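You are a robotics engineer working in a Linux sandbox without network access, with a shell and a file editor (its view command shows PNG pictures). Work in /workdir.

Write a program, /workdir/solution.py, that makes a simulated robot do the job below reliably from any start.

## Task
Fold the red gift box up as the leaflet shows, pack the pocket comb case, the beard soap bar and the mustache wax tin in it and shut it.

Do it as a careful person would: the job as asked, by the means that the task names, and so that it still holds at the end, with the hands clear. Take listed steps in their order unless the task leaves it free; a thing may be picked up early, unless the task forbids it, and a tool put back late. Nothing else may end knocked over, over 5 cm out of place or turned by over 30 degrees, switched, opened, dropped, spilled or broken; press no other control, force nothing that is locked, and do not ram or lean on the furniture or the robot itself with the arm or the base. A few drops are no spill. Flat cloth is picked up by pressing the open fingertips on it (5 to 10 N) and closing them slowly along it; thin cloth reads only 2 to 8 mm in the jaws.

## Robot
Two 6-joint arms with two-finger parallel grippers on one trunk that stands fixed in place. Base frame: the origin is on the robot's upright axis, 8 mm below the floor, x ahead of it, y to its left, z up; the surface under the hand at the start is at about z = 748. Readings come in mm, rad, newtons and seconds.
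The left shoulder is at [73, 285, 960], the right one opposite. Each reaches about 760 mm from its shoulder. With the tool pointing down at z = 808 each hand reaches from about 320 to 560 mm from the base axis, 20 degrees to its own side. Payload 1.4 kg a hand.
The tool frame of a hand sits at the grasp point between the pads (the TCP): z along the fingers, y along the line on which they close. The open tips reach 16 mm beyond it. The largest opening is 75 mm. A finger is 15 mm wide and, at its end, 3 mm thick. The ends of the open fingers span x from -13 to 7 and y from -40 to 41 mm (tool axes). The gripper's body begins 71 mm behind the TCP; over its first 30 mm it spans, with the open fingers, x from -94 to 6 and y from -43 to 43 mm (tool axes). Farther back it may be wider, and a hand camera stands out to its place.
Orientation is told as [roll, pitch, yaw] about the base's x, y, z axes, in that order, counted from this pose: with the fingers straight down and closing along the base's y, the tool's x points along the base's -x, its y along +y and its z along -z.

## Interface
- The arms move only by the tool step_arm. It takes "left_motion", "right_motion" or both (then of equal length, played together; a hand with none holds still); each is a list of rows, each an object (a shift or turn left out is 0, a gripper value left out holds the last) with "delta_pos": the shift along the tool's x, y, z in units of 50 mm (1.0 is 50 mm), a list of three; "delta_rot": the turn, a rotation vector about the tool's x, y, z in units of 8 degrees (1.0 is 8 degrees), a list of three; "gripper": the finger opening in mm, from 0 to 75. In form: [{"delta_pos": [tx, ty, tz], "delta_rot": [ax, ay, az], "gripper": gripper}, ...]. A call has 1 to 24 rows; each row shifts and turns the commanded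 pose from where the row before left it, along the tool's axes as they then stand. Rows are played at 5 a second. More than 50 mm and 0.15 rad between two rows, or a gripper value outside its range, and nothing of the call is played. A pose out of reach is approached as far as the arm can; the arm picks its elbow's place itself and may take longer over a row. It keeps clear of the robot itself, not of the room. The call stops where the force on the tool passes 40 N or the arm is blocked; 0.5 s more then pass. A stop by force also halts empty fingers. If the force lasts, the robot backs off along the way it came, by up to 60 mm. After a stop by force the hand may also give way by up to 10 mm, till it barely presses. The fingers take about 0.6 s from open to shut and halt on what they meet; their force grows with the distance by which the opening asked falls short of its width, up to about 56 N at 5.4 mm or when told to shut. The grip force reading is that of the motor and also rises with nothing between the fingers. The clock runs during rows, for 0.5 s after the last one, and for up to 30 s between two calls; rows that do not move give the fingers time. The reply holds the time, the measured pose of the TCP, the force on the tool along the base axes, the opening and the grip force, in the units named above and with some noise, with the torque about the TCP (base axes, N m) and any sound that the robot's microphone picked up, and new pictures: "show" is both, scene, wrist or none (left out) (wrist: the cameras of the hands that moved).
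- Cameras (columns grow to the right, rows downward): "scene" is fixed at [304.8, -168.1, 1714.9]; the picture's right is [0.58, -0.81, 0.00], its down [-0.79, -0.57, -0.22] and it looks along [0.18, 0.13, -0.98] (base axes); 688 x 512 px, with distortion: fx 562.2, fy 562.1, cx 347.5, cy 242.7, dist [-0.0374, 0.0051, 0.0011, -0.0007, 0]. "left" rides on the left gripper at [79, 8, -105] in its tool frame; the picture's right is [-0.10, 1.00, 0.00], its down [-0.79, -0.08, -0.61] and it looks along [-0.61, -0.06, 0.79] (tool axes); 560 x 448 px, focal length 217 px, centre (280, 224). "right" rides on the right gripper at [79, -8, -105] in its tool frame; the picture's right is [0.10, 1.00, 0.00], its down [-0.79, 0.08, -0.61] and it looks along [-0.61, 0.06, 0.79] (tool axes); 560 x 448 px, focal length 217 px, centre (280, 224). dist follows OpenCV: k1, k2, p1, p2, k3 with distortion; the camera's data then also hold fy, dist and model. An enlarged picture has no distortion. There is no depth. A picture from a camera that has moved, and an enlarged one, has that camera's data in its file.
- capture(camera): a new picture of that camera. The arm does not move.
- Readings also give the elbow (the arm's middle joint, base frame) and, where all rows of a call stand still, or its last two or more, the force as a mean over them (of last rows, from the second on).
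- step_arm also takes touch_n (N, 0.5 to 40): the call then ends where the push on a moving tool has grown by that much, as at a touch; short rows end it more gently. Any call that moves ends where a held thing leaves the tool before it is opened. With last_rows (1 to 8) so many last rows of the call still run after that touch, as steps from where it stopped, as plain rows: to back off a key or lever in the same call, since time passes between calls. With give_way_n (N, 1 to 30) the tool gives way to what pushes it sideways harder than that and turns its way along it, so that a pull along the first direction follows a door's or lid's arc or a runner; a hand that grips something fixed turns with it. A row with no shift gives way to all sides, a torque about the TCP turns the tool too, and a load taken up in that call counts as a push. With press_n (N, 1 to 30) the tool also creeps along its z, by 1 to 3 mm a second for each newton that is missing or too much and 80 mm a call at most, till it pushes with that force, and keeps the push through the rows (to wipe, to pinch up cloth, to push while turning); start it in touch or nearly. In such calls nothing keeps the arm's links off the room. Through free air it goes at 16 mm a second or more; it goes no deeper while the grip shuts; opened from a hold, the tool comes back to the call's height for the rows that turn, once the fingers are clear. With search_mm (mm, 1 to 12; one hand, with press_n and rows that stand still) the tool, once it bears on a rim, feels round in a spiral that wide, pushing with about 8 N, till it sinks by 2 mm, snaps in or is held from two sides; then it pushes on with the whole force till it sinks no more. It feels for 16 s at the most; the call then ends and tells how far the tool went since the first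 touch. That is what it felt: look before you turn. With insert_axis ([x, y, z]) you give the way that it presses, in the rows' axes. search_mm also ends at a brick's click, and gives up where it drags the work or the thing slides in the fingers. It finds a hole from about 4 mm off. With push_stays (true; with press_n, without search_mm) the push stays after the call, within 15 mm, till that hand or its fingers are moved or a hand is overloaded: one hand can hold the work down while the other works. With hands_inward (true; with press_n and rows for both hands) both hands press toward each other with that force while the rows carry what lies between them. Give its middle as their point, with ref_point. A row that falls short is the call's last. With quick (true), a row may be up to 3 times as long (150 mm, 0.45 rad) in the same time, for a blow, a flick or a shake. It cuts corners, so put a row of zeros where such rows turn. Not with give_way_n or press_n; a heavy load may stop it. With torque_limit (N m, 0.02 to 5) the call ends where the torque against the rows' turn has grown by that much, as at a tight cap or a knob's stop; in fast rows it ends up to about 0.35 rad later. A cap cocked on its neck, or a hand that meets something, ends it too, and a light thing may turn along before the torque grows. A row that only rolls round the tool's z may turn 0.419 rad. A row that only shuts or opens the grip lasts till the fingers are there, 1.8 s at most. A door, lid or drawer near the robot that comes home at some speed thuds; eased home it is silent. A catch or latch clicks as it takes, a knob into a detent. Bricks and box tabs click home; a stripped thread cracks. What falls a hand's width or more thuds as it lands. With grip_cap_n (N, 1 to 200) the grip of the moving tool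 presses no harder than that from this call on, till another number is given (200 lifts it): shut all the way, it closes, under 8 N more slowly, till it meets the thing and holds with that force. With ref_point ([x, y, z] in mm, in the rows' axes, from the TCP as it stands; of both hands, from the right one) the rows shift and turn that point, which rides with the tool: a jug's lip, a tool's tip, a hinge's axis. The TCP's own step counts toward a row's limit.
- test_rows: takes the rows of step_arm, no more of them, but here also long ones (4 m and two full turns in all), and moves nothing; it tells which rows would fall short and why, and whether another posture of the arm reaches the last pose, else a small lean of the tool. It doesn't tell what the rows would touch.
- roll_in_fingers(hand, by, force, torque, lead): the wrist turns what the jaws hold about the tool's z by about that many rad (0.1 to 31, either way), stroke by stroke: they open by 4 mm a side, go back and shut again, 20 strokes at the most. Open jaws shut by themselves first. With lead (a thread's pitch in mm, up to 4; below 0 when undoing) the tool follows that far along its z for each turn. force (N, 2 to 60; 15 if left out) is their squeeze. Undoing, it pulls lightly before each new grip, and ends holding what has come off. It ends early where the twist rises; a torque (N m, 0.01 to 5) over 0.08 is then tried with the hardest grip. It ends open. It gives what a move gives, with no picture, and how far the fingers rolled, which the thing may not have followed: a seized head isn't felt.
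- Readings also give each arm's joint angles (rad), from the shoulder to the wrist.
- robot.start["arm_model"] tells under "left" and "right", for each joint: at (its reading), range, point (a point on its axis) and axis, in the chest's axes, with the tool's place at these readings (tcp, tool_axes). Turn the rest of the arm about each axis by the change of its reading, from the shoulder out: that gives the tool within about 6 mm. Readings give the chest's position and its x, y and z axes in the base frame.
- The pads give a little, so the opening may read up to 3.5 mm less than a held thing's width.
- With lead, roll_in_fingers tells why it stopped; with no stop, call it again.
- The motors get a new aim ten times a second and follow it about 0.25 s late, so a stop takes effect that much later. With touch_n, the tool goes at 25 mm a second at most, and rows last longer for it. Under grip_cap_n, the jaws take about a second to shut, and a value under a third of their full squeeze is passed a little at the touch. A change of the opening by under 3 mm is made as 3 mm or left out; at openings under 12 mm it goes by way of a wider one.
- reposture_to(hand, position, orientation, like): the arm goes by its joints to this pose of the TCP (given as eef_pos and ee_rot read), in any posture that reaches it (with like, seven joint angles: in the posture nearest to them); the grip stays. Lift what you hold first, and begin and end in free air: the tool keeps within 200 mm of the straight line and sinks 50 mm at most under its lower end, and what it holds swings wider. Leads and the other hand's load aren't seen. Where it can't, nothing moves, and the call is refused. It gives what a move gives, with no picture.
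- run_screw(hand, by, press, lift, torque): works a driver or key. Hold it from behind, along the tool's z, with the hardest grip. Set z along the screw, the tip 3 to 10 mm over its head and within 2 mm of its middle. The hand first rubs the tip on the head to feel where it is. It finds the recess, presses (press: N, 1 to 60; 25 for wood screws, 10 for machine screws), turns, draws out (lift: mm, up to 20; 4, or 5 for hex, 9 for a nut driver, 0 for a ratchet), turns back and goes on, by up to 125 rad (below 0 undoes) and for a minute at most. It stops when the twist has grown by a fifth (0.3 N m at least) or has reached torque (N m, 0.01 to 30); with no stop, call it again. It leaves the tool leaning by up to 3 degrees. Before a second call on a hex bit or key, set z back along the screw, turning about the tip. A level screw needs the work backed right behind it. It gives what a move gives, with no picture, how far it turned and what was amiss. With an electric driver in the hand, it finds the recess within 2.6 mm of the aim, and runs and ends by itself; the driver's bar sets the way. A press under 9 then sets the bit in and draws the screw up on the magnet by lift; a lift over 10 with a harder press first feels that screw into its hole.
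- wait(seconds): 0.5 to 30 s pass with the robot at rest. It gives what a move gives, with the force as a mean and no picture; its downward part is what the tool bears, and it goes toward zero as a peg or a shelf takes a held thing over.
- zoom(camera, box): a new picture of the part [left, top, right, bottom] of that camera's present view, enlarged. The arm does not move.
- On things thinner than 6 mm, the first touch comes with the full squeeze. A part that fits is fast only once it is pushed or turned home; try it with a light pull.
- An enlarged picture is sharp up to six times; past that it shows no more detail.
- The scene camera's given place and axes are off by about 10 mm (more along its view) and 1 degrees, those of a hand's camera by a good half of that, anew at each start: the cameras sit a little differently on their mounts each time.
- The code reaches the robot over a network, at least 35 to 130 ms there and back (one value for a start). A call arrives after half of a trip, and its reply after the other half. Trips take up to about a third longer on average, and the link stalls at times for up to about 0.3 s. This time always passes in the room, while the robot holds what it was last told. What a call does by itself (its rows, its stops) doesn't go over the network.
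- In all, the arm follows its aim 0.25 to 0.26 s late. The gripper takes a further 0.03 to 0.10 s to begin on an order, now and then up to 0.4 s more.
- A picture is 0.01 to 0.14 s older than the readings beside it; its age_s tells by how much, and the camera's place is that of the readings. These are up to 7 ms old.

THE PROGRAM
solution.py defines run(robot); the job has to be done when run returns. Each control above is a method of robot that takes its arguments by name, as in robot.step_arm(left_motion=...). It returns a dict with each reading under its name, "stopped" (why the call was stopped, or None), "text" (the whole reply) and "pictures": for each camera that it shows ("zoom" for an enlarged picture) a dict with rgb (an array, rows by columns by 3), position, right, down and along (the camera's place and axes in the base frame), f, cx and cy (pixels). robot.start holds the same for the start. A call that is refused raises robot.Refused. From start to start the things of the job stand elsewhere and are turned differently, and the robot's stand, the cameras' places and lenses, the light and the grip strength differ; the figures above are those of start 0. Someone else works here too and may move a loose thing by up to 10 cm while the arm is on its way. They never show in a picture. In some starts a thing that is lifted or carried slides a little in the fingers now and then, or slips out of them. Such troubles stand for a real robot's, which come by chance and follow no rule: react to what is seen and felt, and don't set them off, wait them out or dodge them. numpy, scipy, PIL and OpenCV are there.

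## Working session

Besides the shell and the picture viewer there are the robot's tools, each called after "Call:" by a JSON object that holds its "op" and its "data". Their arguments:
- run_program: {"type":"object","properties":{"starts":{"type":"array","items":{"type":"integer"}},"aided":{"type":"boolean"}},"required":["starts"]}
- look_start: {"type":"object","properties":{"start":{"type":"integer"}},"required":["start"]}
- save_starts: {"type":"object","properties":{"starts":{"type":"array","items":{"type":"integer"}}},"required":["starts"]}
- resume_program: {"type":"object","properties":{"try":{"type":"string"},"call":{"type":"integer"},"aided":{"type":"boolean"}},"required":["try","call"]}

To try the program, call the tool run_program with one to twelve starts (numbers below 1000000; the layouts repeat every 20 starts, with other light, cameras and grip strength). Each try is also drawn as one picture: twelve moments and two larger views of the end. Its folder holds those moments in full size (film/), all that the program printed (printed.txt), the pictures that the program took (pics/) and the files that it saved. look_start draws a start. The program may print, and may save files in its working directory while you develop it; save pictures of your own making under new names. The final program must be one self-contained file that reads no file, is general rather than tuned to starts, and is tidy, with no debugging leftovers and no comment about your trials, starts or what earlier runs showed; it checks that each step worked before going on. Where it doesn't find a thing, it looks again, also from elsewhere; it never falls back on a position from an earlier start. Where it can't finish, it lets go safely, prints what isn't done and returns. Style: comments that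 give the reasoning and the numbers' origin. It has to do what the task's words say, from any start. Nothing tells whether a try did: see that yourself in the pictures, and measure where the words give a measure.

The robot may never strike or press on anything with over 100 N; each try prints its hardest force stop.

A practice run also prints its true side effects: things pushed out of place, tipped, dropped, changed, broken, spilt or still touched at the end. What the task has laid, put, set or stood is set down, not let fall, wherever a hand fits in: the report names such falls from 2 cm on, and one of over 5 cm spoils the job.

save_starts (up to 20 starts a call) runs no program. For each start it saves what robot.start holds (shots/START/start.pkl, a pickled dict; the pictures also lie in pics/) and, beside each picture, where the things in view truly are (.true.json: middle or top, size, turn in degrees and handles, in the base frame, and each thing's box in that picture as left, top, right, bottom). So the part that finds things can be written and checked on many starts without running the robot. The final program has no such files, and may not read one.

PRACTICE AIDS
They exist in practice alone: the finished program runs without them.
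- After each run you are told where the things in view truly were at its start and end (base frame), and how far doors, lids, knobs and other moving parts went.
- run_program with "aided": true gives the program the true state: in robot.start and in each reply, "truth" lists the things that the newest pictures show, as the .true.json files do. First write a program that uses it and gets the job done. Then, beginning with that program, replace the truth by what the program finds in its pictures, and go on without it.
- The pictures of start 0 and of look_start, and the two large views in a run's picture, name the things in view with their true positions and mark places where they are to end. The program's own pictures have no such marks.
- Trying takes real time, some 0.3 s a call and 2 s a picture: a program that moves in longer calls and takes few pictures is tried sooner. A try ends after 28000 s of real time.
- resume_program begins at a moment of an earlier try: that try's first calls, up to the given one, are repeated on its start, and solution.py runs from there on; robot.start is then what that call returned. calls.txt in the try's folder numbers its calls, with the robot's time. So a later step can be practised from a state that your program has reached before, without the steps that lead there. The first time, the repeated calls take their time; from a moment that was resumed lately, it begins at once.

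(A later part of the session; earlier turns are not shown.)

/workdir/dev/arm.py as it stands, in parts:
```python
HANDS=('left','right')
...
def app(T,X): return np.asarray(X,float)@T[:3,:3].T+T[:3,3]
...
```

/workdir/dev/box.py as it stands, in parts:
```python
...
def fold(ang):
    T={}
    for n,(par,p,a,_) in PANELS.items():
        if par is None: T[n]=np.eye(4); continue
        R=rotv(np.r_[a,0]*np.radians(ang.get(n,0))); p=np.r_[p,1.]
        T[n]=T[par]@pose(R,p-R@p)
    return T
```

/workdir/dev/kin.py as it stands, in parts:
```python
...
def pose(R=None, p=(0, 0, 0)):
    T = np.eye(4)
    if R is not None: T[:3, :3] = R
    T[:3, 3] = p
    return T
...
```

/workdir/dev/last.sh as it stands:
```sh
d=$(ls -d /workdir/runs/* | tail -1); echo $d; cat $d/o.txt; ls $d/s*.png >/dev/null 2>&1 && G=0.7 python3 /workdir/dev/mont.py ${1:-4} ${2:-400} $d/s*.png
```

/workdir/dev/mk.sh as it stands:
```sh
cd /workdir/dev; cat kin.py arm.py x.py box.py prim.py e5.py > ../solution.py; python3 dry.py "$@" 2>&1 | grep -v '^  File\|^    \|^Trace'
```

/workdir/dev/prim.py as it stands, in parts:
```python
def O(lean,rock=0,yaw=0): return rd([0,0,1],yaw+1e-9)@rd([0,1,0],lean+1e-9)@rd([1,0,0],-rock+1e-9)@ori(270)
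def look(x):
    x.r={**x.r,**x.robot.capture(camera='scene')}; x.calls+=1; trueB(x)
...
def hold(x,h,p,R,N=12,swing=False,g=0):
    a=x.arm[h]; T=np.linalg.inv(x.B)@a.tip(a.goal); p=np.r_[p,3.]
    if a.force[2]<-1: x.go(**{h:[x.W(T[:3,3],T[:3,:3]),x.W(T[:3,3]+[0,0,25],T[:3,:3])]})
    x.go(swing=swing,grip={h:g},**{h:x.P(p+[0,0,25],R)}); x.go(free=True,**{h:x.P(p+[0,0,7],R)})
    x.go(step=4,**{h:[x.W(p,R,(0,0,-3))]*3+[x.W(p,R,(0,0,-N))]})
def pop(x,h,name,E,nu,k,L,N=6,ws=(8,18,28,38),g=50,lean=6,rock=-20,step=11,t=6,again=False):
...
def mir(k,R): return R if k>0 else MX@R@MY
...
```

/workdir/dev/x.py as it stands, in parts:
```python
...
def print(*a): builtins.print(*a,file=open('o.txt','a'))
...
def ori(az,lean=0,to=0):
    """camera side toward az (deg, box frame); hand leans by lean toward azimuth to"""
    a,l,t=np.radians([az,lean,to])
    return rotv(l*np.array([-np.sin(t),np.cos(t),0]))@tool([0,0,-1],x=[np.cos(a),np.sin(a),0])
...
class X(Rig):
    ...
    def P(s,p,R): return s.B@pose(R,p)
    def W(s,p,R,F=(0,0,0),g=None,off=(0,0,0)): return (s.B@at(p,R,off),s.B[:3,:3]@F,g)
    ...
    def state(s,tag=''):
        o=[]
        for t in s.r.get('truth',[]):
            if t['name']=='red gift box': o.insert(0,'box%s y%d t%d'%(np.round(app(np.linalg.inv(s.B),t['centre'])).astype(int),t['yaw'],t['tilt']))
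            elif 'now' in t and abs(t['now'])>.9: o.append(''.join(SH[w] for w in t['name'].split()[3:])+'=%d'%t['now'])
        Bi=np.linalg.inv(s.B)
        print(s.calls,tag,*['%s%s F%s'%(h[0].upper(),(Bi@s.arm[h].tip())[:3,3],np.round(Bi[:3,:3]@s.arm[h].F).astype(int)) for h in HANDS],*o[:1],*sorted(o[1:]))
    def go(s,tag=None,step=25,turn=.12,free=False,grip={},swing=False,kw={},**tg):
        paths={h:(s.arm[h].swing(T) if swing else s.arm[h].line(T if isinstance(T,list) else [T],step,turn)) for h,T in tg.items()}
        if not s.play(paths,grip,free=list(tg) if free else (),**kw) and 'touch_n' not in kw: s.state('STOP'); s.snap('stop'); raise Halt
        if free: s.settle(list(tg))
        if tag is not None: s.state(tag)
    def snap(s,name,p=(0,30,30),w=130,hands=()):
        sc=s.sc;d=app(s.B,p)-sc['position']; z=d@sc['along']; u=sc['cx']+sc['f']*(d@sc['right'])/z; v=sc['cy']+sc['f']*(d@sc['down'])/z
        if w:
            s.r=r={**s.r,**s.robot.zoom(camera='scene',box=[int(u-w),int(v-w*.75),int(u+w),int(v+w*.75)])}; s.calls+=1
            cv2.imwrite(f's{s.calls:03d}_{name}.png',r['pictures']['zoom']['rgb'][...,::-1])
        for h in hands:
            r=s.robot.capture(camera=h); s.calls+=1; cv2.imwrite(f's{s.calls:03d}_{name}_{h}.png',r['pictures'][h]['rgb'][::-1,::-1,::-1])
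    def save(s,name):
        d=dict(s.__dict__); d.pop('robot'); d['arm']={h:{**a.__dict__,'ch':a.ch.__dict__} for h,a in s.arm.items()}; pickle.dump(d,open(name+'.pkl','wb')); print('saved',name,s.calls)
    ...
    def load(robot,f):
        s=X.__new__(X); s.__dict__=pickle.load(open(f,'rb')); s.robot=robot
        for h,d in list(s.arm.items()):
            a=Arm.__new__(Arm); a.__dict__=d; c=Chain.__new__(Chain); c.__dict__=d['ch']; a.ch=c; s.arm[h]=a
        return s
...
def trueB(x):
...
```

```bash
cd /workdir/dev && cat viz.py dry.py srch.py r1.py mont.py top.py
```

```text
import sys,pickle,cv2
sys.path.insert(0,'/workdir/dev')
from kin import *
from scipy.spatial import ConvexHull
for f in ('arm','x','box'): exec(open(f'/workdir/dev/{f}.py').read())
del print
ST=pickle.load(open('/workdir/shots/2/start.pkl','rb'))
ARM={h:Arm(h,ST) for h in HANDS}
SEC=[(0,-7,7,0,3),(30,-33,7,1.2,10),(57,-57,7,2.5,21),(73,-90,7,3,29),(80,-93,7,3,29)]
def cyl(a,b,r):
    d=unit(b-a);e=unit(np.cross(d,[.3,.5,.81]));f=np.cross(d,e)
    return np.array([p+r*(e*np.cos(t)+f*np.sin(t)) for p in (a,b) for t in np.arange(10)*np.pi/5])
def bx(lo,hi): return np.array([[x,y,z] for x in (lo[0],hi[0]) for y in (lo[1],hi[1]) for z in (lo[2],hi[2])],float)
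def hand(T,g,h):
    H=[]
    for s in (1,-1):
        for A in zip(SEC,SEC[1:]): H.append(np.array([[x,s*(g/2+y),-d] for d,x0,x1,y0,y1 in A for x in (x0,x1) for y in (y0,y1)],float))
    s=1 if h=='left' else -1
    H+=[bx((-93,-43,-102),(7,43,-80)),cyl(np.array([-43,0,-102.]),np.array([-43,0,-160.]),29),bx((-20,s*8-5,-132),(80,s*8+5,-122)),bx((75,s*9-12,-143),(102,s*9+12,-115))]
    return [app(T,p) for p in H]
def links(h,q):
    T,J,P=ARM[h].ch.fk(q,True);A=J[3:].T; w=app(T,[-44,0,-167.]); d=unit(P[4]-w)
    return [cyl(w-d*32,w+d*85,31),cyl(P[3]-A[3]*38,P[3]+A[3]*38,33),cyl(P[3],w+d*45,28),cyl(P[2],P[3],30),cyl(P[1],P[2],35)]
def panels(B,ang):
    F=fold(ang); return {n:app(B@F[n],[(u,v,z) for u,v in PANELS[n][3] for z in (0,2)]) for n in PANELS}
def dist(A,Bp):
    x=A[0]-Bp[0]
    for _ in range(60):
        s=A[np.argmin(A@x)]-Bp[np.argmax(Bp@x)]; d=x-s; gap=x@d
        if gap<1e-2*np.linalg.norm(x)*10 or x@x<.25: break
        x=x-min(1,gap/(d@d))*d
    return np.linalg.norm(x)
def mind(As,Bs):
    c=lambda P:(P.mean(0),np.linalg.norm(P-P.mean(0),axis=1).max())
    ca=[c(a) for a in As];cb=[c(b) for b in Bs];best=(1e9,)
    for l,i,j in sorted((np.linalg.norm(a[0]-b[0])-a[1]-b[1],i,j) for i,a in enumerate(ca) for j,b in enumerate(cb)):
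        if l>best[0]: break
        best=min(best,(round(float(dist(As[i],Bs[j])),1),i,j))
    return best
def render(objs,c,az,el,sc=1.3,W=520,H=420):
    az,el=np.radians([az,el]); e=np.array([np.cos(az)*np.cos(el),np.sin(az)*np.cos(el),np.sin(el)]); r=np.array([-np.sin(az),np.cos(az),0]); u=np.cross(e,r)
    im=np.full((H,W,3),225,np.uint8);Z=np.full((H,W),-1e9); yy,xx=np.mgrid[:H,:W]
    for P,col in objs:
        Q=np.c_[W/2+sc*(P-c)@r,H/2-sc*(P-c)@u,sc*(P-c)@e]; hl=ConvexHull(Q,qhull_options='QJ')
        for t,n in zip(hl.simplices,hl.equations):
            if n[2]<.02: continue
            x0,y0=np.clip(Q[t,:2].min(0).astype(int),0,[W,H]);x1,y1=np.clip(Q[t,:2].max(0).astype(int)+2,0,[W,H])
            if x1<=x0 or y1<=y0: continue
            m=np.zeros((y1-y0,x1-x0),np.uint8);cv2.fillConvexPoly(m,np.round(Q[t,:2]-[x0,y0]).astype(np.int32),1); sl=np.s_[y0:y1,x0:x1]
            z=np.clip(-(n[0]*xx[sl]+n[1]*yy[sl]+n[3])/n[2],Q[t,2].min(),Q[t,2].max());m=(m>0)&(z>Z[sl]);Z[sl][m]=z[m]
            im[sl][m]=np.array(col)*(.6+.4*(n[:3]@unit([.4,-.6,.7])))
    return im
def scene(B,ang,name='',views=((200,25),(180,89)),**hs):
    objs=[(P,(60,60,230) if 'ear' not in n and 'wing' not in n else (60,150,250)) for n,P in panels(B,ang).items()];parts={};txt=name
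    for h,(T,g) in hs.items():
        a=ARM[h]; T=B@T; q,e=a.ch.ik(T@np.linalg.inv(TIP),a.ch.q0*[1,1,1,1,1,0]); parts[h]=hand(T,g,h)+links(h,q)
        objs+=[(P,(200,130,90) if h=='left' else (110,190,110)) for P in parts[h]]
        mg=np.minimum(q-a.ch.lim[:,0],a.ch.lim[:,1]-q)
        txt+=f' | {h[0]} ik{e:.0f} j{mg.argmin()+1}:{np.degrees(mg.min()):.0f} low{min(P[:,2].min() for P in parts[h][1:4]+parts[h][5:])-B[2,3]:.0f} body{mind(parts[h][:-2],[bx((-150,-450,600),(130,450,830))])[0]-42:.0f}'
    if len(parts)==2: txt+=f' gap{mind(parts["left"],parts["right"])}'
    print(txt)
    im=np.hstack([render(objs,app(B,[0,20,70]),*v) for v in views]) if views else None
    if views: cv2.putText(im,name,(5,15),0,.5,(0,0,0))
    return im
def show(ims,c=2):
    while len(ims)%c: ims.append(ims[0]*0)
    cv2.imwrite('/workdir/v/a.png',np.vstack([np.hstack(ims[i:i+c]) for i in range(0,len(ims),c)]))
def BB(x,y,yaw=-90): return pose(rotv([0,0,np.radians(yaw)]),[x,y,740])
# dry run of ../solution.py (experiments): checks reach, body and arm gaps, renders tagged steps
import sys,os,viz
from kin import *
os.makedirs('/tmp/dry',exist_ok=True); os.chdir('/tmp/dry')
G={'__name__':'sol'}; exec(open('/workdir/solution.py').read(),G)
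G['print']=lambda *a:None
X=G['X']; Rig=G['Rig']; ims=[]; want=sys.argv[1:]
def parts(s,h,q,g):
    a=s.arm[h]; T=a.tip(q); qt=q+a.dq(q,a.way)
    return viz.hand(T,g,h)+[viz.app(a.base,P) for P in viz.links(h,qt)]
def bodygap(ps):
    P=np.vstack(ps[:-2]); return np.hypot(np.maximum(P[:,0]-130,0),np.maximum(P[:,2]-830,0)).min()-42
def play(s,paths,grip={},free=(),**kw):
    n=max([len(p) for p in paths.values()]+[1]); gap=(999,);body=999;low=999;mg=(999,)
    for k in range(n):
        for h,p in paths.items():
            a=s.arm[h]
            if p: a.goal,a.force,a.g=p[min(k,len(p)-1)]; a.q=a.goal
            m=np.degrees(np.minimum(a.q-a.ch.lim[:,0],a.ch.lim[:,1]-a.q)); mg=min(mg,(round(m.min()),h[0]+str(m.argmin()+1)))
        for h in grip: s.arm[h].g=grip[h]
        if k%3==2 or k==n-1:
            pp={h:parts(s,h,a.q,a.g) for h,a in s.arm.items()}
            gap=min(gap,viz.mind(pp['left'],pp['right'])); body=min(body,*[bodygap(p) for p in pp.values()])
            low=min(low,*[min(P[:,2].min() for P in p[6:])-s.B[2,3] for p in pp.values()])
    s.info=f'rows {n} joint {mg} gap {gap} body {body:.0f} low {low:.0f}'; s.pp=pp
    if gap[0]<15 or body<10 or low<10 or mg[0]<4: print('   WARN',s.info)
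    return True
def state(s,tag=''):
    ang=getattr(s,'ang',{}); pn=viz.panels(s.B,ang); hit=[]
    for h in s.pp:
        for n,P in pn.items():
            d=viz.mind(s.pp[h],[P])
            if d[0]<6 and n!='base': hit.append(f'{h[0]}{d[1]}:{n}={d[0]:.0f}')
    print(tag,s.info,*hit)
    if tag.strip() in want:
        objs=[(P,(60,60,230) if 'ear' not in n and 'wing' not in n else (60,150,250)) for n,P in pn.items()]+[(P,(200,130,90) if h=='left' else (110,190,110)) for h in s.pp for P in s.pp[h]]
        im=np.hstack([viz.render(objs,viz.app(s.B,[0,20,70]),*v,sc=1.1,W=420,H=330) for v in eval(os.environ.get('V','((200,25),(180,89))'))]); viz.cv2.putText(im,tag,(5,15),0,.5,(0,0,0)); ims.append(im)
Rig.play=play; Rig.settle=lambda *a,**k:None; X.state=state; X.snap=X.save=lambda *a,**k:None
X.wait=lambda s,t,tag=None:None
G['hz']=G['look']=lambda *a,**k:None
def drag(x,goal,*a,**k):
    d0(x,goal,*a,**k,n=1); x.B=pose(rotv([0,0,np.radians(goal[2])]),[goal[0],goal[1],x.B[2,3]])
d0=G.get('drag'); G['drag']=drag
class R: start=viz.ST
try: G['run'](R)
finally:
    if ims: viz.show(ims)
from viz import *
exec(open('/workdir/dev/prim.py').read())
import itertools,multiprocessing as mp
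B0=BB(385,0)
def parts(h,T,g,B=B0):
    a=ARM[h]; T=B@T; q,e=a.ch.ik(T@np.linalg.inv(TIP),a.ch.q0*[1,1,1,1,1,0])
    m=np.degrees(np.minimum(q-a.ch.lim[:,0],a.ch.lim[:,1]-q)); P=hand(T,g,h)+links(h,q); V=np.vstack(P[:-2])
    return P,dict(jm=m.min() if e<1 else -9,body=np.hypot(np.maximum(V[:,0]-130,0),np.maximum(V[:,2]-830,0)).min()-42,low=min(p[:,2].min() for p in P[6:])-B[2,3])
def ev(h,Ts,g,others,angs_,skip=(),k0=0):
    o=dict(jm=999,body=999,low=999,gap=999,card=999);w=''
    for T in Ts:
        P,d=parts(h,T,g)
        for k in d: o[k]=min(o[k],d[k])
        if o['jm']<5 or o['low']<5: return -99,o,''
        for Q in others: o['gap']=min(o['gap'],mind(P,Q)[0])
        for an in angs_:
            pn={n:p for n,p in panels(B0,an).items() if n not in skip and p[:,2].max()>B0[2,3]+5}
            m=mind(P[k0:3]+P[3+k0:],list(pn.values()))
            if m[0]<o['card']: o['card']=m[0]; w=f'{m[1]}:{list(pn)[m[2]]}'
    return min(o['jm']*2,o['body'],o['low'],o['gap'],o['card']*1.5),o,w
def best(f,cands,n=6):
    cands=list(cands)
    with mp.Pool() as p: R=p.starmap(f,cands)
    for c,r in sorted(zip(cands,R),key=lambda t:-t[1][0])[:n]: print(c,{k:int(v) for k,v in r[1].items()},r[2])
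from srch import *
class x: pass
def f(n,t,az,lean,to):
    s=1 if n=='back' else -1; name=f'right {n} ear'
    x.ang={'back':90,'front':88,'lid':3,'right wing':15,name:t}
    if n=='front': x.ang['right back ear']=90
    try: T=touch(x,name,(86+43,s*(56+14)),ori(az,lean,to))
    except ValueError: return -99,{},''
    sc,o,w=ev('right',[T],0,[],[x.ang],skip=[name])
    Hh=app(np.linalg.inv(fold(x.ang)[name])@T,hull()); m=(Hh[:,0]<137)&(np.abs(Hh[:,1])<108); c=Hh[m][Hh[m][:,2].argmax()]
    o['h']=abs(c[1])-56; o['r']=c[0]-86; return min(sc,24)-o['h']*.2,o,w
for n in ('back','front'):
  for t in (0,50,100,150):
    best(f,[(n,t,az,lean,to) for az in (270,300,330,360) for lean in (35,46,56) for to in (320,340,360,380) if not(lean==56 and abs(az-to)<60)],2)
import sys
from PIL import Image, ImageDraw
import os
# usage: mont.py cols width files...
c=int(sys.argv[1]); w=int(sys.argv[2]); fs=sys.argv[3:]
h=int(w*0.78)
M=Image.new('RGB',(c*w,h*((len(fs)+c-1)//c)))
for i,f in enumerate(fs):
    im=Image.open(f).convert('RGB'); s=min(w/im.width,h/im.height); im=im.resize((int(im.width*s),int(im.height*s)),Image.LANCZOS)
    g=float(os.environ.get('G',1))
    if g!=1: im=im.point(lambda v:int(255*(v/255)**g))
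    ImageDraw.Draw(im).text((3,3),os.path.basename(f)[:-4],fill=(255,255,0))
    M.paste(im,((i%c)*w,(i//c)*h))
M.save('/workdir/v/a.png')
from cal1 import *
def sproj(p,X):
    C=campose(p); d=(X-C[:3,3])@C[:3,:3]
    K=np.array([[p['f'],0,p['cx']-.5],[0,p.get('fy',p['f']),p['cy']-.5],[0,0,1]])
    return cv2.projectPoints(d.reshape(-1,3),np.zeros(3),np.zeros(3),K,np.array(p.get('dist',[0]*5),float))[0].reshape(X.shape[:-1]+(2,))
if __name__=='__main__':
  ims=[]
  for st in range(20):
    r=pickle.load(open(f'../shots/{st}/start.pkl','rb')); p=r['pictures']['scene']
    if st==0: print({k:v for k,v in p.items() if k!='rgb'},r.keys())
    xs=np.arange(800,0,-2.5);ys=np.arange(500,-600,-2.5)
    X=np.stack([*np.meshgrid(xs,ys,indexing='ij'),np.full((len(xs),len(ys)),740.)],-1)
    uv=sproj(p,X).astype('f'); im=cv2.remap(p['rgb'][...,::-1].copy(),uv[...,0],uv[...,1],cv2.INTER_LINEAR)
    for x in (200,400,600): im[int((800-x)/2.5),::4]=(255,0,0)
    im[::4,200]=(255,0,0)
    cv2.putText(im,f"{st} {np.round(p['position']).astype(int)} f{p['f']:.0f}",(3,14),0,.45,(0,255,255)); ims.append(im)
  cv2.imwrite('../v/a.png',np.vstack([np.hstack(ims[i:i+4]) for i in range(0,20,4)]))
```

```bash
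cd /workdir && for r in 030 032 038; do echo "== $r"; sed -n '/^def run/,$p' runs/${r}_start2/solution.py; done; cat runs/039_start2/o.txt
```

```text
== 030
def run(robot):
    x=X.load(robot,'/workdir/runs/028_start2/a.pkl'); P=x.P; W=x.W; a=x.arm['right']; trueB(x)
    RL=ori(190,40,215); RR=ori(350,40,325)
    hold(x,'left',(-30,180),RL,14); trueB(x)
    pop(x,'right','right lid wing',(129.5,180),0,1,49.5,ws=(10,20,40))
    pop(x,'right','right lid wing',(129.5,180),0,1,49.5,N=4,ws=(20,40,55),again=True)
    RL=ori(180,40,190); x.go(right=P([140,180,55],O(6,-20)))
    hold(x,'left',(-65,-35),RL,10); trueB(x); x.save('a')
    def A(t,u=104,D=0):
        x.ang={'back':t,'right wing':30,'lid':8}; c,s=np.cos(np.radians(t)),np.sin(np.radians(t))
        R=O(52,-5)
        return W([u,56+128*c,128*s],R,(0,0,-D),0,(5,0,0))
    x.go('out',right=[A(20,165),A(2.5,140)],free=True,grip=dict(right=0))
    x.go('under',step=5,right=[A(2.5,112),A(6,106),A(10)]); hz(x,'right','3',0)
    for t in (30,60,90,108):
        x.go('t%d'%t,step=15,right=[A(t-15),A(t)])
    x.wait(5)
    x.snap('b')
    x.go('rel',step=15,right=[A(90),A(75),A(60),A(60,180)])
    x.go('leave',left=[W([-65,-35,3],RL),W([-80,-42,20],RL),W([-160,-20,35],RL)],right=A(90,220))
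    x.save('c')
    look(x); drag(x,(385,0,-90),(170,-10))
    x.go(swing=True,right=A(80,220)[0]); hold(x,'left',(-65,-35),RL,10,True)
    x.go('in',right=[A(58,180),A(58)])
    x.save('d')
    x.go('t108',step=15,right=[A(65),A(80),A(95),A(108,D=1.5)],kw=dict(show='scene'))
    x.go('leave',left=[W([-65,-35,3],RL),W([-80,-35,20],RL),W([-190,-35,25],RL)])
    for t in (125,145,168):
        x.go('t%d'%t,step=15,right=[A(t-10,85,D=1.5),A(t,85,D=1.5)])
    x.wait(10,'held'); x.snap('c')
    x.go('rel',step=15,right=[A(t,90) for t in (150,135,120,105,90)]+[A(90,180)])
    x.snap('d'); x.state(); x.save('e')
== 032
def run(robot):
    x=X.load(robot,'/workdir/runs/030_start2/a.pkl'); P=x.P; W=x.W; a=x.arm['right']
    RL=ori(180,40,190)
    def A(t,u=None,D=0):
        x.ang={'back':max(0,t-10),'right wing':33,'lid':8}; c,s=np.cos(np.radians(t)),np.sin(np.radians(t))
        R=O(np.interp(t,[3,25,60,100,170],[58,78,75,55,50]),-5)
        return W([u or np.interp(t,[3,10,20,35],[112,102,88,68]),56+128*c,128*s],R,(0,0,-D),0,(3,0,0))
    def G(t,w=None,d=26,g=None):
        w=w or np.interp(t,[0,60],[38,15])
        x.ang={'back':t,'right wing':w}
        return (x.B@fold(x.ang)['right wing']@pose(rd([0,0,1],8)@O(90),[80+d,180,1]),np.zeros(3),g)
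    x.go('out',right=[P([150,180,55],O(30,-5)),G(0,d=62,g=30)],free=True)
    x.go('on',step=8,right=[G(0,d=26)],free=True)
    x.go('grip',right=[G(0,d=26,g=0)]*6,kw=dict(grip_cap_n=12)); hz(x,'right','3',0)
    for t in (30,55,76):
        x.go('t%d'%t,step=15,right=[G(t-20),G(t-10),G(t)])
    x.wait(6)
    x.snap('b')
    x.go('rel',step=15,right=[G(64,17),G(52,17),G(40,17),G(40,17,g=30),G(40,17),G(40,17,80)])
    x.go('leave',left=[W([-65,-35,3],RL),W([-80,-42,20],RL),W([-160,-20,35],RL)],right=A(70,220))
    x.save('c')
    look(x); drag(x,(385,0,-90),(170,-10))
    x.go(swing=True,right=A(70,220)[0]); hold(x,'left',(-65,-35),RL,10,True)
    x.go('in',right=[A(28,180),A(28)])
    x.save('d')
    x.go('t108',step=15,right=[A(38),A(50),A(65),A(80),A(95),A(108,D=1.5)],kw=dict(show='scene'))
    x.go('leave',left=[W([-65,-35,3],RL),W([-80,-35,20],RL),W([-190,-35,25],RL)])
    for t in (125,145,168):
        x.go('t%d'%t,step=15,right=[A(t-10,D=1.5),A(t,D=1.5)])
    x.wait(10,'held'); x.snap('c')
    x.go('rel',step=15,right=[A(t) for t in (150,135,120,105,90)]+[A(90,180)])
    x.snap('d'); x.state(); x.save('e')
== 038
def run(robot):
    x=X.load(robot,'/workdir/runs/035_start2/a.pkl'); P=x.P; W=x.W; a=x.arm['right']; S=dict(show='both')
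    def A(t,u=None,T=0):
        x.ang.update({'back':max(30,t-4),'right wing':25,'lid':5}); c,s=np.cos(np.radians(t)),np.sin(np.radians(t))
        R=O(np.interp(t,[3,25,60,100,170],[58,72,70,55,50]),np.interp(t,[50,100],[-20,-5]))
        return W([u or np.interp(t,[28,90],[80,72]),56+120*c,120*s],R,T*np.array([0,c-s,s+c]),0,(3,0,0))
    x.ang={}
    x.arm['left'].force*=.8
    pop(x,'right','front wall',(50,-113.4),270,-1,57.4,N=10); x.state('p1')
    pop(x,'right','front wall',(50,-113.4),270,-1,57.4,N=6,ws=(15,30,45,60),again=True); x.ang['front']=55; x.state('p2'); x.snap('f')
    x.ang['front']=30
    x.go(right=P([80,-100,90],OE(270,-1,6,-20)))
    RI=ori(180,40,180)
    hold(x,'left',(-182,0),RI,16,g=70); look(x); x.save('a')
    x.go(swing=True,right=A(28,180)[0],grip=dict(right=0)); x.go(right=A(27))
    x.go('t',step=15,right=[A(t,T=np.interp(t,[60,140],[0,1.])) for t in (40,50,60,70,80,90,100,110,120,130,140,151)])
    x.wait(10); x.snap('c',hands=['left']); x.state('held')
    x.go('rel',step=15,right=[A(t) for t in (135,120,105,90,78)]+[A(78,180)],kw=S)
    x.ang={'back':88,'right wing':25}
    x.go(swing=True,right=P([150,-90,80],ori(0,20,0)))
    look(x); x.save('b')
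    def Fw(t,f=0,d=0):
        x.ang['front']=t; c,s=np.cos(np.radians(t)),np.sin(np.radians(t)); R=OE(270,-1,15,-20)
        l=np.radians(max(t,70)); 
        return W([45,-56-57.4*c+9*np.cos(l)-4*np.sin(l)-d,57.4*s-9*np.sin(l)-4*np.cos(l)],R,(0,f*s,f*c),0)
    x.go('near',right=[P([60,-130,50],OE(270,-1,15,-20)),Fw(30,0,20),Fw(30,0,10)],free=True,grip=dict(right=0))
    for t in (60,90,120,150):
        x.go('f%d'%t,step=8,right=[Fw(t-20,2),Fw(t-10,2),Fw(t,2)],kw=S)
    x.wait(10); x.snap('c',hands=['left']); x.state('held')
    x.go('rel',step=10,right=[Fw(t) for t in (135,120,105,90,75)]+[W([80,-90,100],OE(270,-1,15,-20))],kw=S)
    x.snap('d'); x.save('c')
180 at L[-187.3   -0.1    4. ] F[-3 -1 20] R[130.1  73.1  13.6] F[0 1 0] box[0 0 1] y-88 t0 Lbe=-1 Lfe=-1 Rbe=-1 Rfe=-1 Rlg=28 bw=84
181 back90 L[-187.4   -0.1    4. ] F[-2 -1 21] R[106.5  32.2  22.9] F[5 3 1] box[0 0 8] y-88 t4 Lbe=-1 Lfe=-1 Low=1 Lwt=1 Rbe=49 Rfe=-1 Riw=4 Rlg=61 Row=-14 Rwt=4
182 backtop L[-189.6    0.6    4.2] F[-3 -2 21] R[50.6 37.3 21.2] F[ 0 -1  0] box[-3  3  1] y-87 t0 Lfe=-1 Rbe=145 Rfe=-1 Rlg=62 Rwt=1 bw=75 fw=85
184 held L[-189.6    0.6    4.2] F[-2 -1 22] R[49.7 38.3 21.8] F[ 0 -1  1] box[-3  3  1] y-87 t0 Lfe=-1 Rbe=146 Rfe=-1 Rlg=62 Rwt=1 bw=75 fw=85
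185 rel L[-189.6    0.6    4.1] F[-3 -1 22] R[177.9  24.6  19.9] F[-1 -2  0] box[-3  3  1] y-87 t0 Lfe=-1 Rbe=87 Rfe=-1 Riw=1 Rlg=62 Rwt=1
187 at L[-189.7    0.5    4.1] F[-2 -1 21] R[129.4 -79.8  14.8] F[1 0 0] box[-3  3  1] y-87 t0 Lfe=-1 Rbe=87 Rfe=-1 Riw=1 Rwt=1 fw=85
188 front90 L[-189.6    0.5    4.1] F[-2 -1 22] R[ 88.8 -14.1  20.6] F[ 1 -1  1] box[-3  3  1] y-87 t0 Lfe=-1 Rbe=87 Rfe=85 Riw=1 Rlg=62 Rwt=1 fw=85
189 fronttop L[-189.6    0.5    4.1] F[-3 -1 22] R[ 54.6 -32.6  15.1] F[ 1  2 -1] box[-3  3  1] y-87 t0 Lfe=-1 Rbe=87 Rfe=158 Riw=1 Rwt=1 bw=75 fw=79
191 held L[-189.6    0.6    4.1] F[-2 -1 21] R[ 54.5 -32.6  15.1] F[ 0  1 -1] box[-3  3  1] y-87 t0 Lfe=-1 Rbe=87 Rfe=158 Riw=1 Rwt=1 bw=75 fw=79
192 rel L[-189.6    0.6    4.1] F[-3 -1 22] R[175.3 -22.5  18. ] F[-1 -1  1] box[-3  3  1] y-87 t0 Lfe=-1 Rbe=87 Rfe=94 Riw=1 Rlg=62 Rwt=1
saved a 194
```

View /workdir/start0/pics/000_scene.png

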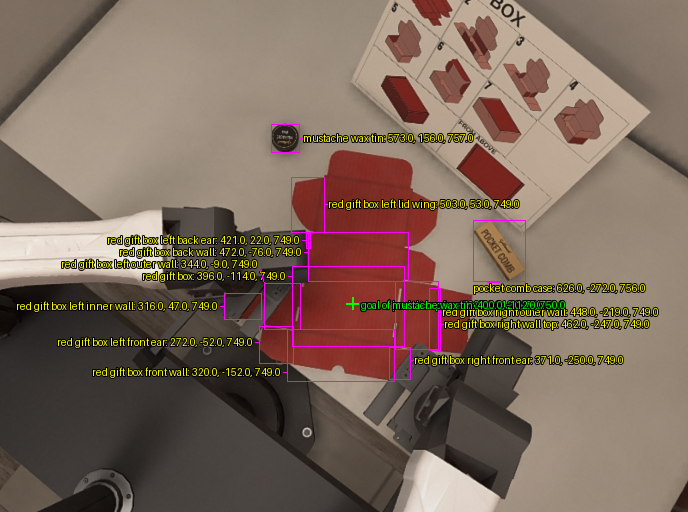

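```bash
cd /workdir && ls runs/039_start2 runs/039_start2/film | head -50; G=0.7 python3 dev/mont.py 3 520 runs/039_start2/s*.png runs/038_start2/s*d.png; python3 -c "
import pickle
d=pickle.load(open('runs/039_start2/a.pkl','rb'))
for t in d['r']['truth']: print(t)
" | cut -c1-330 | head -12
```

```text
runs/039_start2:
a.pkl
calls.txt
film
film.png
jl.pkl
o.txt
pics
printed.txt
s184_back.png
s191_front.png
s193_d.png
s194_d_right.png
solution.py

runs/039_start2/film:
00_180s.png
01_193s.png
02_221s.png
03_234s.png
04_250s.png
05_264s.png
06_294s.png
07_296s.png
08_311s.png
09_318s.png
10_335s.png
11_335s.png
{'name': 'red gift box', 'centre': [395.0, 0.0, 740.0], 'size': [176.0, 112.0, 2.0], 'yaw': -87.0, 'tilt': 0, 'foot_top_z': [739.0, 741.0]}
{'name': 'pocket comb case', 'centre': [451.0, -274.0, 747.0], 'size': [105.0, 34.0, 16.0], 'yaw': 103.0, 'tilt': 0, 'foot_top_z': [739.0, 755.0]}
{'name': 'red gift box inside', 'top': [399.0, 0.0, 741.0], 'size': [137.0, 86.0], 'yaw': -87.0}
{'name': 'beard soap bar', 'centre': [376.0, -442.0, 749.0], 'size': [72.0, 46.0, 19.0], 'yaw': -41.0, 'tilt': 0, 'foot_top_z': [739.0, 758.0]}
{'name': 'red gift box left inner wall', 'centre': [387.0, 179.0, 740.0], 'handles': [[386.0, 200.0, 740.0]], 'moves': 'turns', 'axis': [1.0, 0.05, 0.0], 'pivot': [388.0, 150.0, 740.0], 'now': 0.3, 'shut_open': [90.0, 0.0]}
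{'name': 'red gift box right inner wall', 'centre': [403.0, -180.0, 742.0], 'handles': [[404.0, -201.0, 743.0]], 'moves': 'turns', 'axis': [-1.0, -0.05, 0.0], 'pivot': [402.0, -151.0, 741.0], 'now': 1.3, 'shut_open': [90.0, 0.0]}
{'name': 'red gift box left wall top', 'centre': [388.0, 148.0, 740.0], 'moves': 'turns', 'axis': [1.0, 0.05, 0.0], 'pivot': [388.0, 146.0, 740.0], 'now': -0.3, 'shut_open': [90.0, 0.0]}
{'name': 'red gift box right wall top', 'centre': [402.0, -149.0, 740.0], 'moves': 'turns', 'axis': [-1.0, -0.05, 0.0], 'pivot': [401.0, -147.0, 740.0], 'now': 1.2, 'shut_open': [90.0, 0.0]}
{'name': 'red gift box left outer wall', 'centre': [389.0, 117.0, 740.0], 'moves': 'turns', 'axis': [1.0, 0.05, 0.0], 'pivot': [391.0, 88.0, 740.0], 'now': 0.0, 'shut_open': [90.0, 0.0]}
{'name': 'red gift box right outer wall', 'centre': [400.0, -118.0, 740.0], 'moves': 'turns', 'axis': [-1.0, -0.05, 0.0], 'pivot': [399.0, -89.0, 740.0], 'now': -0.0, 'shut_open': [90.0, 0.0]}
{'name': 'red gift box right front ear', 'centre': [362.0, -86.0, 772.0], 'handles': [[381.0, -84.0, 772.0]], 'moves': 'turns', 'axis': [-0.19, -0.01, 0.98], 'pivot': [337.0, -89.0, 769.0], 'now': 94.6, 'shut_open': [90.0, 0.0]}
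{'name': 'red gift box left back ear', 'centre': [453.0, 113.0, 767.0], 'handles': [[451.0, 132.0, 763.0]], 'moves': 'turns', 'axis': [0.26, 0.01, 0.97], 'pivot': [454.0, 88.0, 769.0], 'now': -0.5, 'shut_open': [90.0, 0.0]}
```

View /workdir/v/a.png

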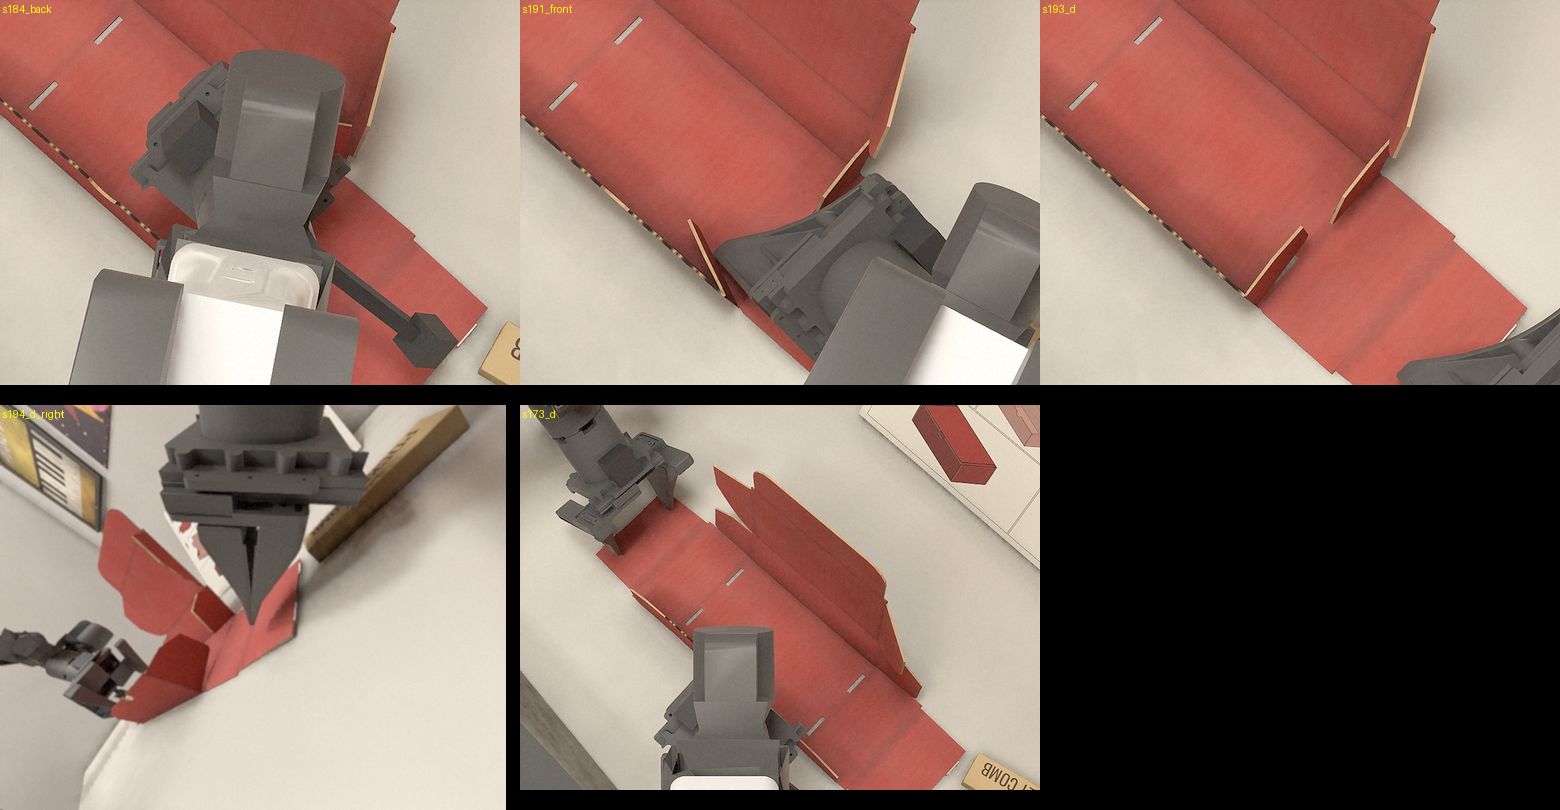

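```bash
cd /workdir/dev && cat >> prim.py <<'EOF'
def side(x,h,rock=-28,v0=-5,d=44,pops=True):
    k=1 if h=='right' else -1; P=x.P; S=dict(show='both'); nu=0 if k>0 else 180; M=np.array([k,1,1.])
    if pops:
        pop(x,h,h+' inner wall',(k*206.8,0),nu,k,58,ws=(10,20,40))
        pop(x,h,h+' inner wall',(k*206.8,0),nu,k,58,N=4,ws=(20,40,60,80),again=True)
    def pts(ph,ps):
        x.ang.update({h+' outer':ph,h+' top':ps/2,h+' inner':ps/2}); T=fold(x.ang)
        return T[h+' inner'],T[h+' outer']
    def push(ph,ps,f=1.5,back=0,g=70):
        I,_=pts(ph,ps); lam=np.interp(ph+ps,[40,100,190],[12,25,36]); R=mir(k,O(lam,rock))
        if ph+ps<80: p=app(I,[k*206.8,v0,0]); off=(0,g/2+5,-(56-d))
        else: p=app(I,[k*(151+d),v0,-3]); off=(0,g/2+1.5,-1)
        off=np.array(off)*[1,k,1]
        return x.W(p+[k*back,0,0],R,I[:3,2]*f*(back==0),g,off)
    def pinch(ps,sq=0):
        I,Ow=pts(90,ps); a=app(I,[k*(151+d),v0,-3]); b=app(Ow,[k*(88.3+16),v0,-3]); e=(b-a)*M
        return x.W((a+b)/2,mir(k,O(np.degrees(np.arctan2(-e[2],e[0])) if ps<160 else (180-ps)/2,rock)),(-k*1.5,0,0),max(0,np.linalg.norm(e)-4-sq),(0,0,-1))
    x.go('near',free=True,grip={h:70},**{h:[pose(None,(0,0,25))@push(0,40,back=25)[0],push(0,40,back=12)]})
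    for seg in ([(0,40),(0,55),(0,70),(0,85)],[(10,95),(20,100),(35,100),(50,100)],[(65,100),(80,100),(90,100)]):
        x.go('p%d'%seg[-1][0],step=8,kw=S,**{h:[push(*a) for a in seg]})
    x.snap('up',(86*k,0,30),80)
    for seg in ((100,110,120,130),(140,150,160),(170,180)):
        x.go('q%d'%seg[-1],step=4,turn=.05,kw={**S,'grip_cap_n':200},**{h:[pinch(a) for a in seg]})
    x.go('sq',kw=S,**{h:[pinch(180,20)]*6}); x.snap('sq',(86*k,0,30),80,hands=HANDS)
    x.go('open',kw=S,**{h:[pinch(180,-25)]*4+[(pose(None,(0,0,70))@pinch(180)[0],np.zeros(3),None)]}); x.snap('end',(86*k,0,30),80,hands=HANDS)
EOF
cat > e5.py <<'EOF'
def run(robot):
    x=X.load(robot,'/workdir/runs/039_start2/a.pkl'); P=x.P; W=x.W; a=x.arm['right']; S=dict(show='both'); trueB(x)
    x.ang={'back':75,'front':79,'right wing':62,'right back ear':87,'right front ear':94}
    x.go(right=P([200,-20,70],ori(272,40,347)))
    hold(x,'left',(-25,0),ori(180,40,180),14,g=50); look(x)
    pop(x,'right','right inner wall',(206.8,0),0,1,58,ws=(10,20,40)); x.state()
    pop(x,'right','right inner wall',(206.8,0),0,1,58,N=4,ws=(20,40,60,80),again=True); look(x); x.state(); x.save('a')
    side(x,'right',pops=False); x.save('b')
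EOF
V="((180,10),(180,89))" sh mk.sh p0 p90 q130 sq
```

```text
 rows 4 joint (48, 'r3') gap (147.6, 6, 3) body 98 low 25
 rows 6 joint (48, 'r3') gap (108.6, 6, 2) body 98 low 25
near rows 5 joint (35, 'r3') gap (197.8, 6, 2) body 78 low 25
p0 rows 8 joint (33, 'r3') gap (157.6, 6, 2) body 72 low 25 r0:right inner=2
p50 rows 12 joint (33, 'r3') gap (97.5, 6, 0) body 72 low 25 r0:right inner=2
p90 rows 8 joint (34, 'r3') gap (56.0, 6, 2) body 67 low 25 r0:right inner=3
q130 rows 7 joint (34, 'r3') gap (51.9, 6, 2) body 66 low 25 r4:right front ear=5 r4:right outer=3 r0:right inner=3
q160 rows 5 joint (41, 'r3') gap (52.7, 6, 2) body 66 low 25 r4:right front ear=6 r4:right outer=4 r0:right inner=3
q180 rows 4 joint (47, 'r3') gap (46.2, 7, 8) body 65 low 25 r0:right front ear=1 r4:right outer=2 r5:right top=4 r0:right inner=2 r6:right wing=3
sq rows 6 joint (52, 'r3') gap (46.2, 7, 8) body 65 low 25 r1:right front ear=0 r5:right outer=1 r1:right top=2 r0:right inner=1 r6:right wing=3
open rows 7 joint (52, 'r3') gap (43.3, 2, 2) body 65 low 25
```

View /workdir/v/a.png

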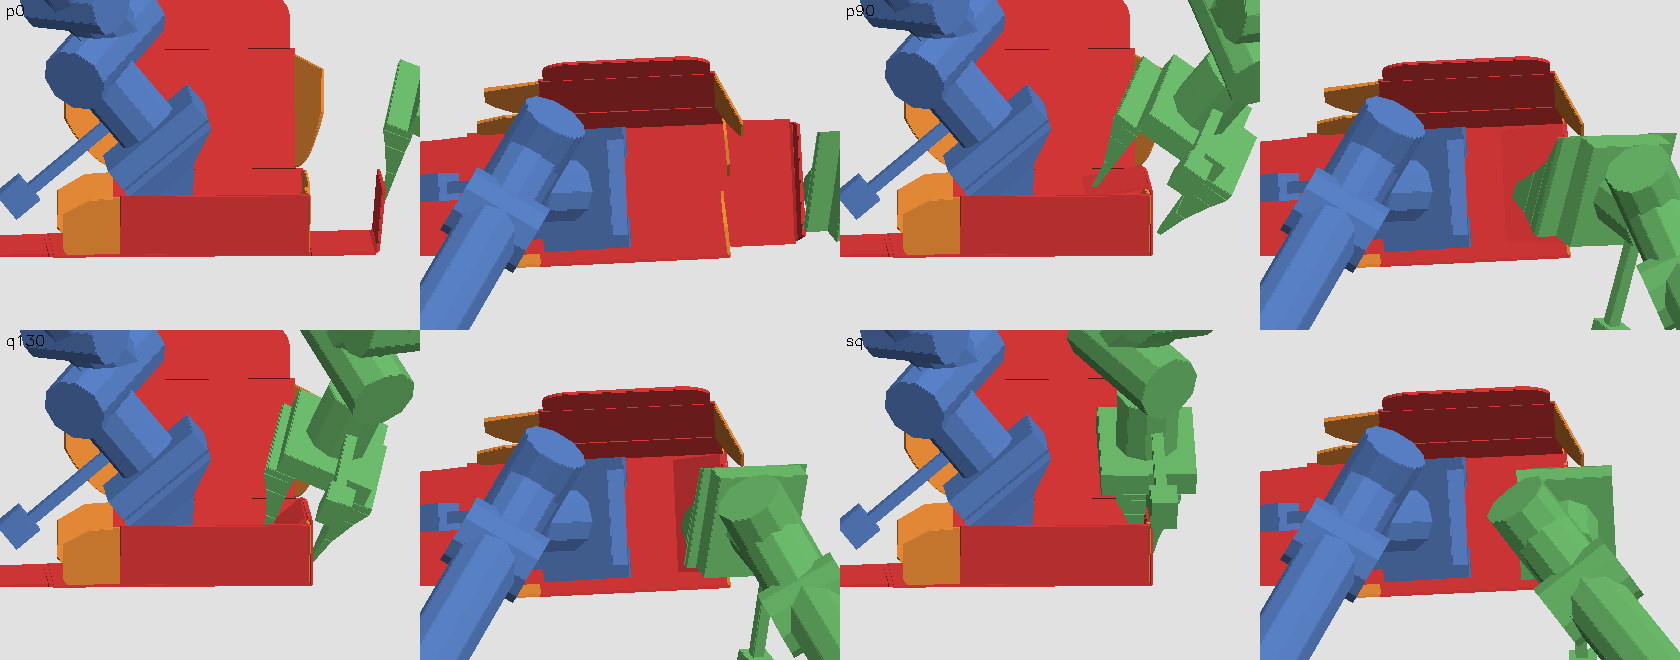

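Call:
{"op": "resume_program", "data": {"try": "039_start2", "call": 194, "aided": true}}

```text
start 2: the program crashed; ended at 390 s after 34 calls; force stops 0; side effects: gift box is still touched; gift box right side is still touched; gift box right inner is still touched; gift box right dust is still touched; picture: runs/040_start2/film.png
truly, at the start (base frame, mm): red gift box middle [294.0, -11.0, 740.0], turned -96.0 degrees; pocket comb case middle [451.0, -274.0, 747.0], turned 103.0 degrees; red gift box inside top [298.0, -12.0, 741.0], turned -96.0 degrees; beard soap bar middle [376.0, -442.0, 749.0], turned -41.0 degrees; mustache wax tin middle [416.0, 338.0, 748.0], turned 178.0 degrees; red gift box front wall middle [210.0, -2.0, 740.0], turned to 0.0 degrees (shut 90.0, open 0.0); red gift box left outer wall middle [306.0, 106.0, 740.0], turned to -0.0 degrees (shut 90.0, open 0.0); red gift box left front ear middle [223.0, 107.0, 740.0], turned to -0.0 degrees (shut 90.0, open 0.0); red gift box left wall top middle [310.0, 137.0, 740.0], turned to 0.0 degrees (shut 90.0, open 0.0); red gift box right wall top middle [279.0, -159.0, 740.0], turned to 0.0 degrees (shut 90.0, open 0.0); red gift box right inner wall middle [276.0, -190.0, 740.0], turned to 0.0 degrees (shut 90.0, open 0.0); red gift box back wall middle [379.0, -20.0, 740.0], turned to -0.0 degrees (shut 90.0, open 0.0); red gift box right outer wall middle [282.0, -128.0, 740.0], turned to -0.0 degrees (shut 90.0, open 0.0); red gift box left back ear middle [389.0, 90.0, 740.0], turned to 0.0 degrees (shut 90.0, open 0.0); red gift box left inner wall middle [313.0, 167.0, 740.0], turned to 0.0 degrees (shut 90.0, open 0.0); red gift box right back ear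 middle [366.0, -130.0, 740.0], turned to 0.0 degrees (shut 90.0, open 0.0)
truly, at the end (base frame, mm): red gift box middle [395.0, 1.0, 740.0], turned -87.0 degrees; pocket comb case middle [451.0, -274.0, 747.0], turned 103.0 degrees; red gift box inside top [399.0, 1.0, 741.0], turned -87.0 degrees; beard soap bar middle [376.0, -442.0, 749.0], turned -41.0 degrees; mustache wax tin middle [416.0, 338.0, 748.0], turned 178.0 degrees; red gift box right wall top middle [400.0, -79.0, 800.0], turned to 28.0 degrees (shut 90.0, open 0.0); red gift box right inner wall middle [398.0, -50.0, 794.0], turned to 71.1 degrees (shut 90.0, open 0.0); red gift box right outer wall middle [400.0, -84.0, 769.0], turned to 97.1 degrees (shut 90.0, open 0.0); red gift box right front ear middle [358.0, -74.0, 771.0], turned to 123.0 degrees (shut 90.0, open 0.0); red gift box right back ear middle [441.0, -71.0, 772.0], turned to 119.4 degrees (shut 90.0, open 0.0); red gift box back wall middle [459.0, 4.0, 769.0], turned to 75.4 degrees (shut 90.0, open 0.0); red gift box front wall middle [334.0, -3.0, 768.0], turned to 78.3 degrees (shut 90.0, open 0.0); red gift box left outer wall middle [389.0, 118.0, 740.0], turned to 0.0 degrees (shut 90.0, open 0.0); red gift box right lid wing middle [465.0, -75.0, 857.0], turned to 91.1 degrees (shut 90.0, open 0.0); red gift box left back ear middle [453.0, 114.0, 767.0], turned to -0.5 degrees (shut 90.0, open 0.0); red gift box left front ear middle [328.0, 108.0, 767.0], turned to -1.0 degrees (shut 90.0, open 0.0)
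truly, parts that move: red gift box front wall turns from 90 (shut) to 0 (open) degrees: 0 at the start, 0 to 85.7 on the way, 78.3 at the end; red gift box left outer wall turns from 90 (shut) to 0 (open) degrees: -0 at the start, -0 to 1.9 on the way, 0 at the end; red gift box left front ear turns from 90 (shut) to 0 (open) degrees: -0 at the start, -1.1 to -0 on the way, -1 at the end; red gift box left wall top turns from 90 (shut) to 0 (open) degrees: 0 at the start, -0.3 to 1.4 on the way, -0.2 at the end; red gift box right wall top turns from 90 (shut) to 0 (open) degrees: 0 at the start, 0 to 59.6 on the way, 28 at the end; red gift box right inner wall turns from 90 (shut) to 0 (open) degrees: 0 at the start, 0 to 71.3 on the way, 71.1 at the end; red gift box back wall turns from 90 (shut) to 0 (open) degrees: -0 at the start, -0 to 75.4 on the way, 75.4 at the end; red gift box right outer wall turns from 90 (shut) to 0 (open) degrees: -0 at the start, -14.1 to 97.2 on the way, 97.1 at the end
Traceback (most recent call last):
  File "solution.py", line 338, in run
    side(x,'right',pops=False); x.save('b')
    ~~~~^^^^^^^^^^^^^^^^^^^^^^
  File "solution.py", line 328, in side
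    x.go('q%d'%seg[-1],step=4,turn=.05,kw={**S,'grip_cap_n':200},**{h:[pinch(a) for a in seg]})
    ~~~~^^^^^^^^^^^^^^^^^^^^^^^^^^^^^^^^^^^^^^^^^^^^^^^^^^^^^^^^^^^^^^^^^^^^^^^^^^^^^^^^^^^^^^^
  File "solution.py", line 180, in go
    if not s.play(paths,grip,free=list(tg) if free else (),**kw) and 'touch_n' not in kw: s.state('STOP'); s.snap('stop'); raise Halt
                                                                                                                           ^^^^^^^^^^
<run_path>.Halt
```

```bash
cd /workdir && sh dev/last.sh 4 400 | sed 's/L\[[^]]*\] F\[[^]]*\] //'
```

```text
/workdir/runs/040_start2
right inner wall 6 | [-2.3  0.9] 1 [-11.8  33. ] 19 [ 9.7 25.3] 7
212  R[192.2   5.7  30. ] F[-1  2  0] box[0 0 1] y-87 t0 Lfe=-1 Rbe=87 Rfe=94 Riw=7 Rwt=4 bw=75 fw=79 l=4
right inner wall 4 | [-3.5  0.7] 7 [-40.   52.1] 35 [ 8.3 26.6] 18
220  R[190.7   6.4  31.2] F[1 0 2] box[0 0 1] y-87 t0 Lfe=-1 Rbe=87 Rfe=94 Riw=17 Rwt=14 bw=74 fw=79 l=4
saved a 220
222 near R[244.6   0.4  18.2] F[0 0 0] box[0 0 1] y-87 t0 Lfe=-1 Rbe=87 Rfe=94 Riw=17 Rwt=14 bw=74 fw=79 l=4
223 p0 R[190.2   0.5  38.1] F[2 2 0] box[0 0 1] y-87 t0 Lfe=-1 Rbe=87 Rfe=94 Riw=41 Row=4 Rwt=37 bw=74 fw=79 l=4
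224 p50 R[121.   -4.2  54.2] F[0 0 1] box[0 0 1] y-87 t0 Lfe=-1 Rbe=87 Rfe=94 Riw=43 Rlg=62 Row=49 Rwt=59 bw=74 fw=79
225 p90 R[68.3  3.8 43.9] F[ 2 -1  3] box[0 0 1] y-87 t0 Lfe=-1 Rbe=111 Rfe=94 Riw=40 Rlg=77 Row=82 Rwt=57 bw=73 fw=79
  !! 227 ['stopped in row 7 (right hand): the held thing left the tool; the commanded pose is now the measured one']
227 STOP R[64.3  6.8 47.6] F[1 0 2] box[-3  1  1] y-87 t0 Lfe=-1 Rbe=119 Rfe=123 Riw=71 Rlg=91 Row=97 Rwt=27 bw=75 fw=78
```

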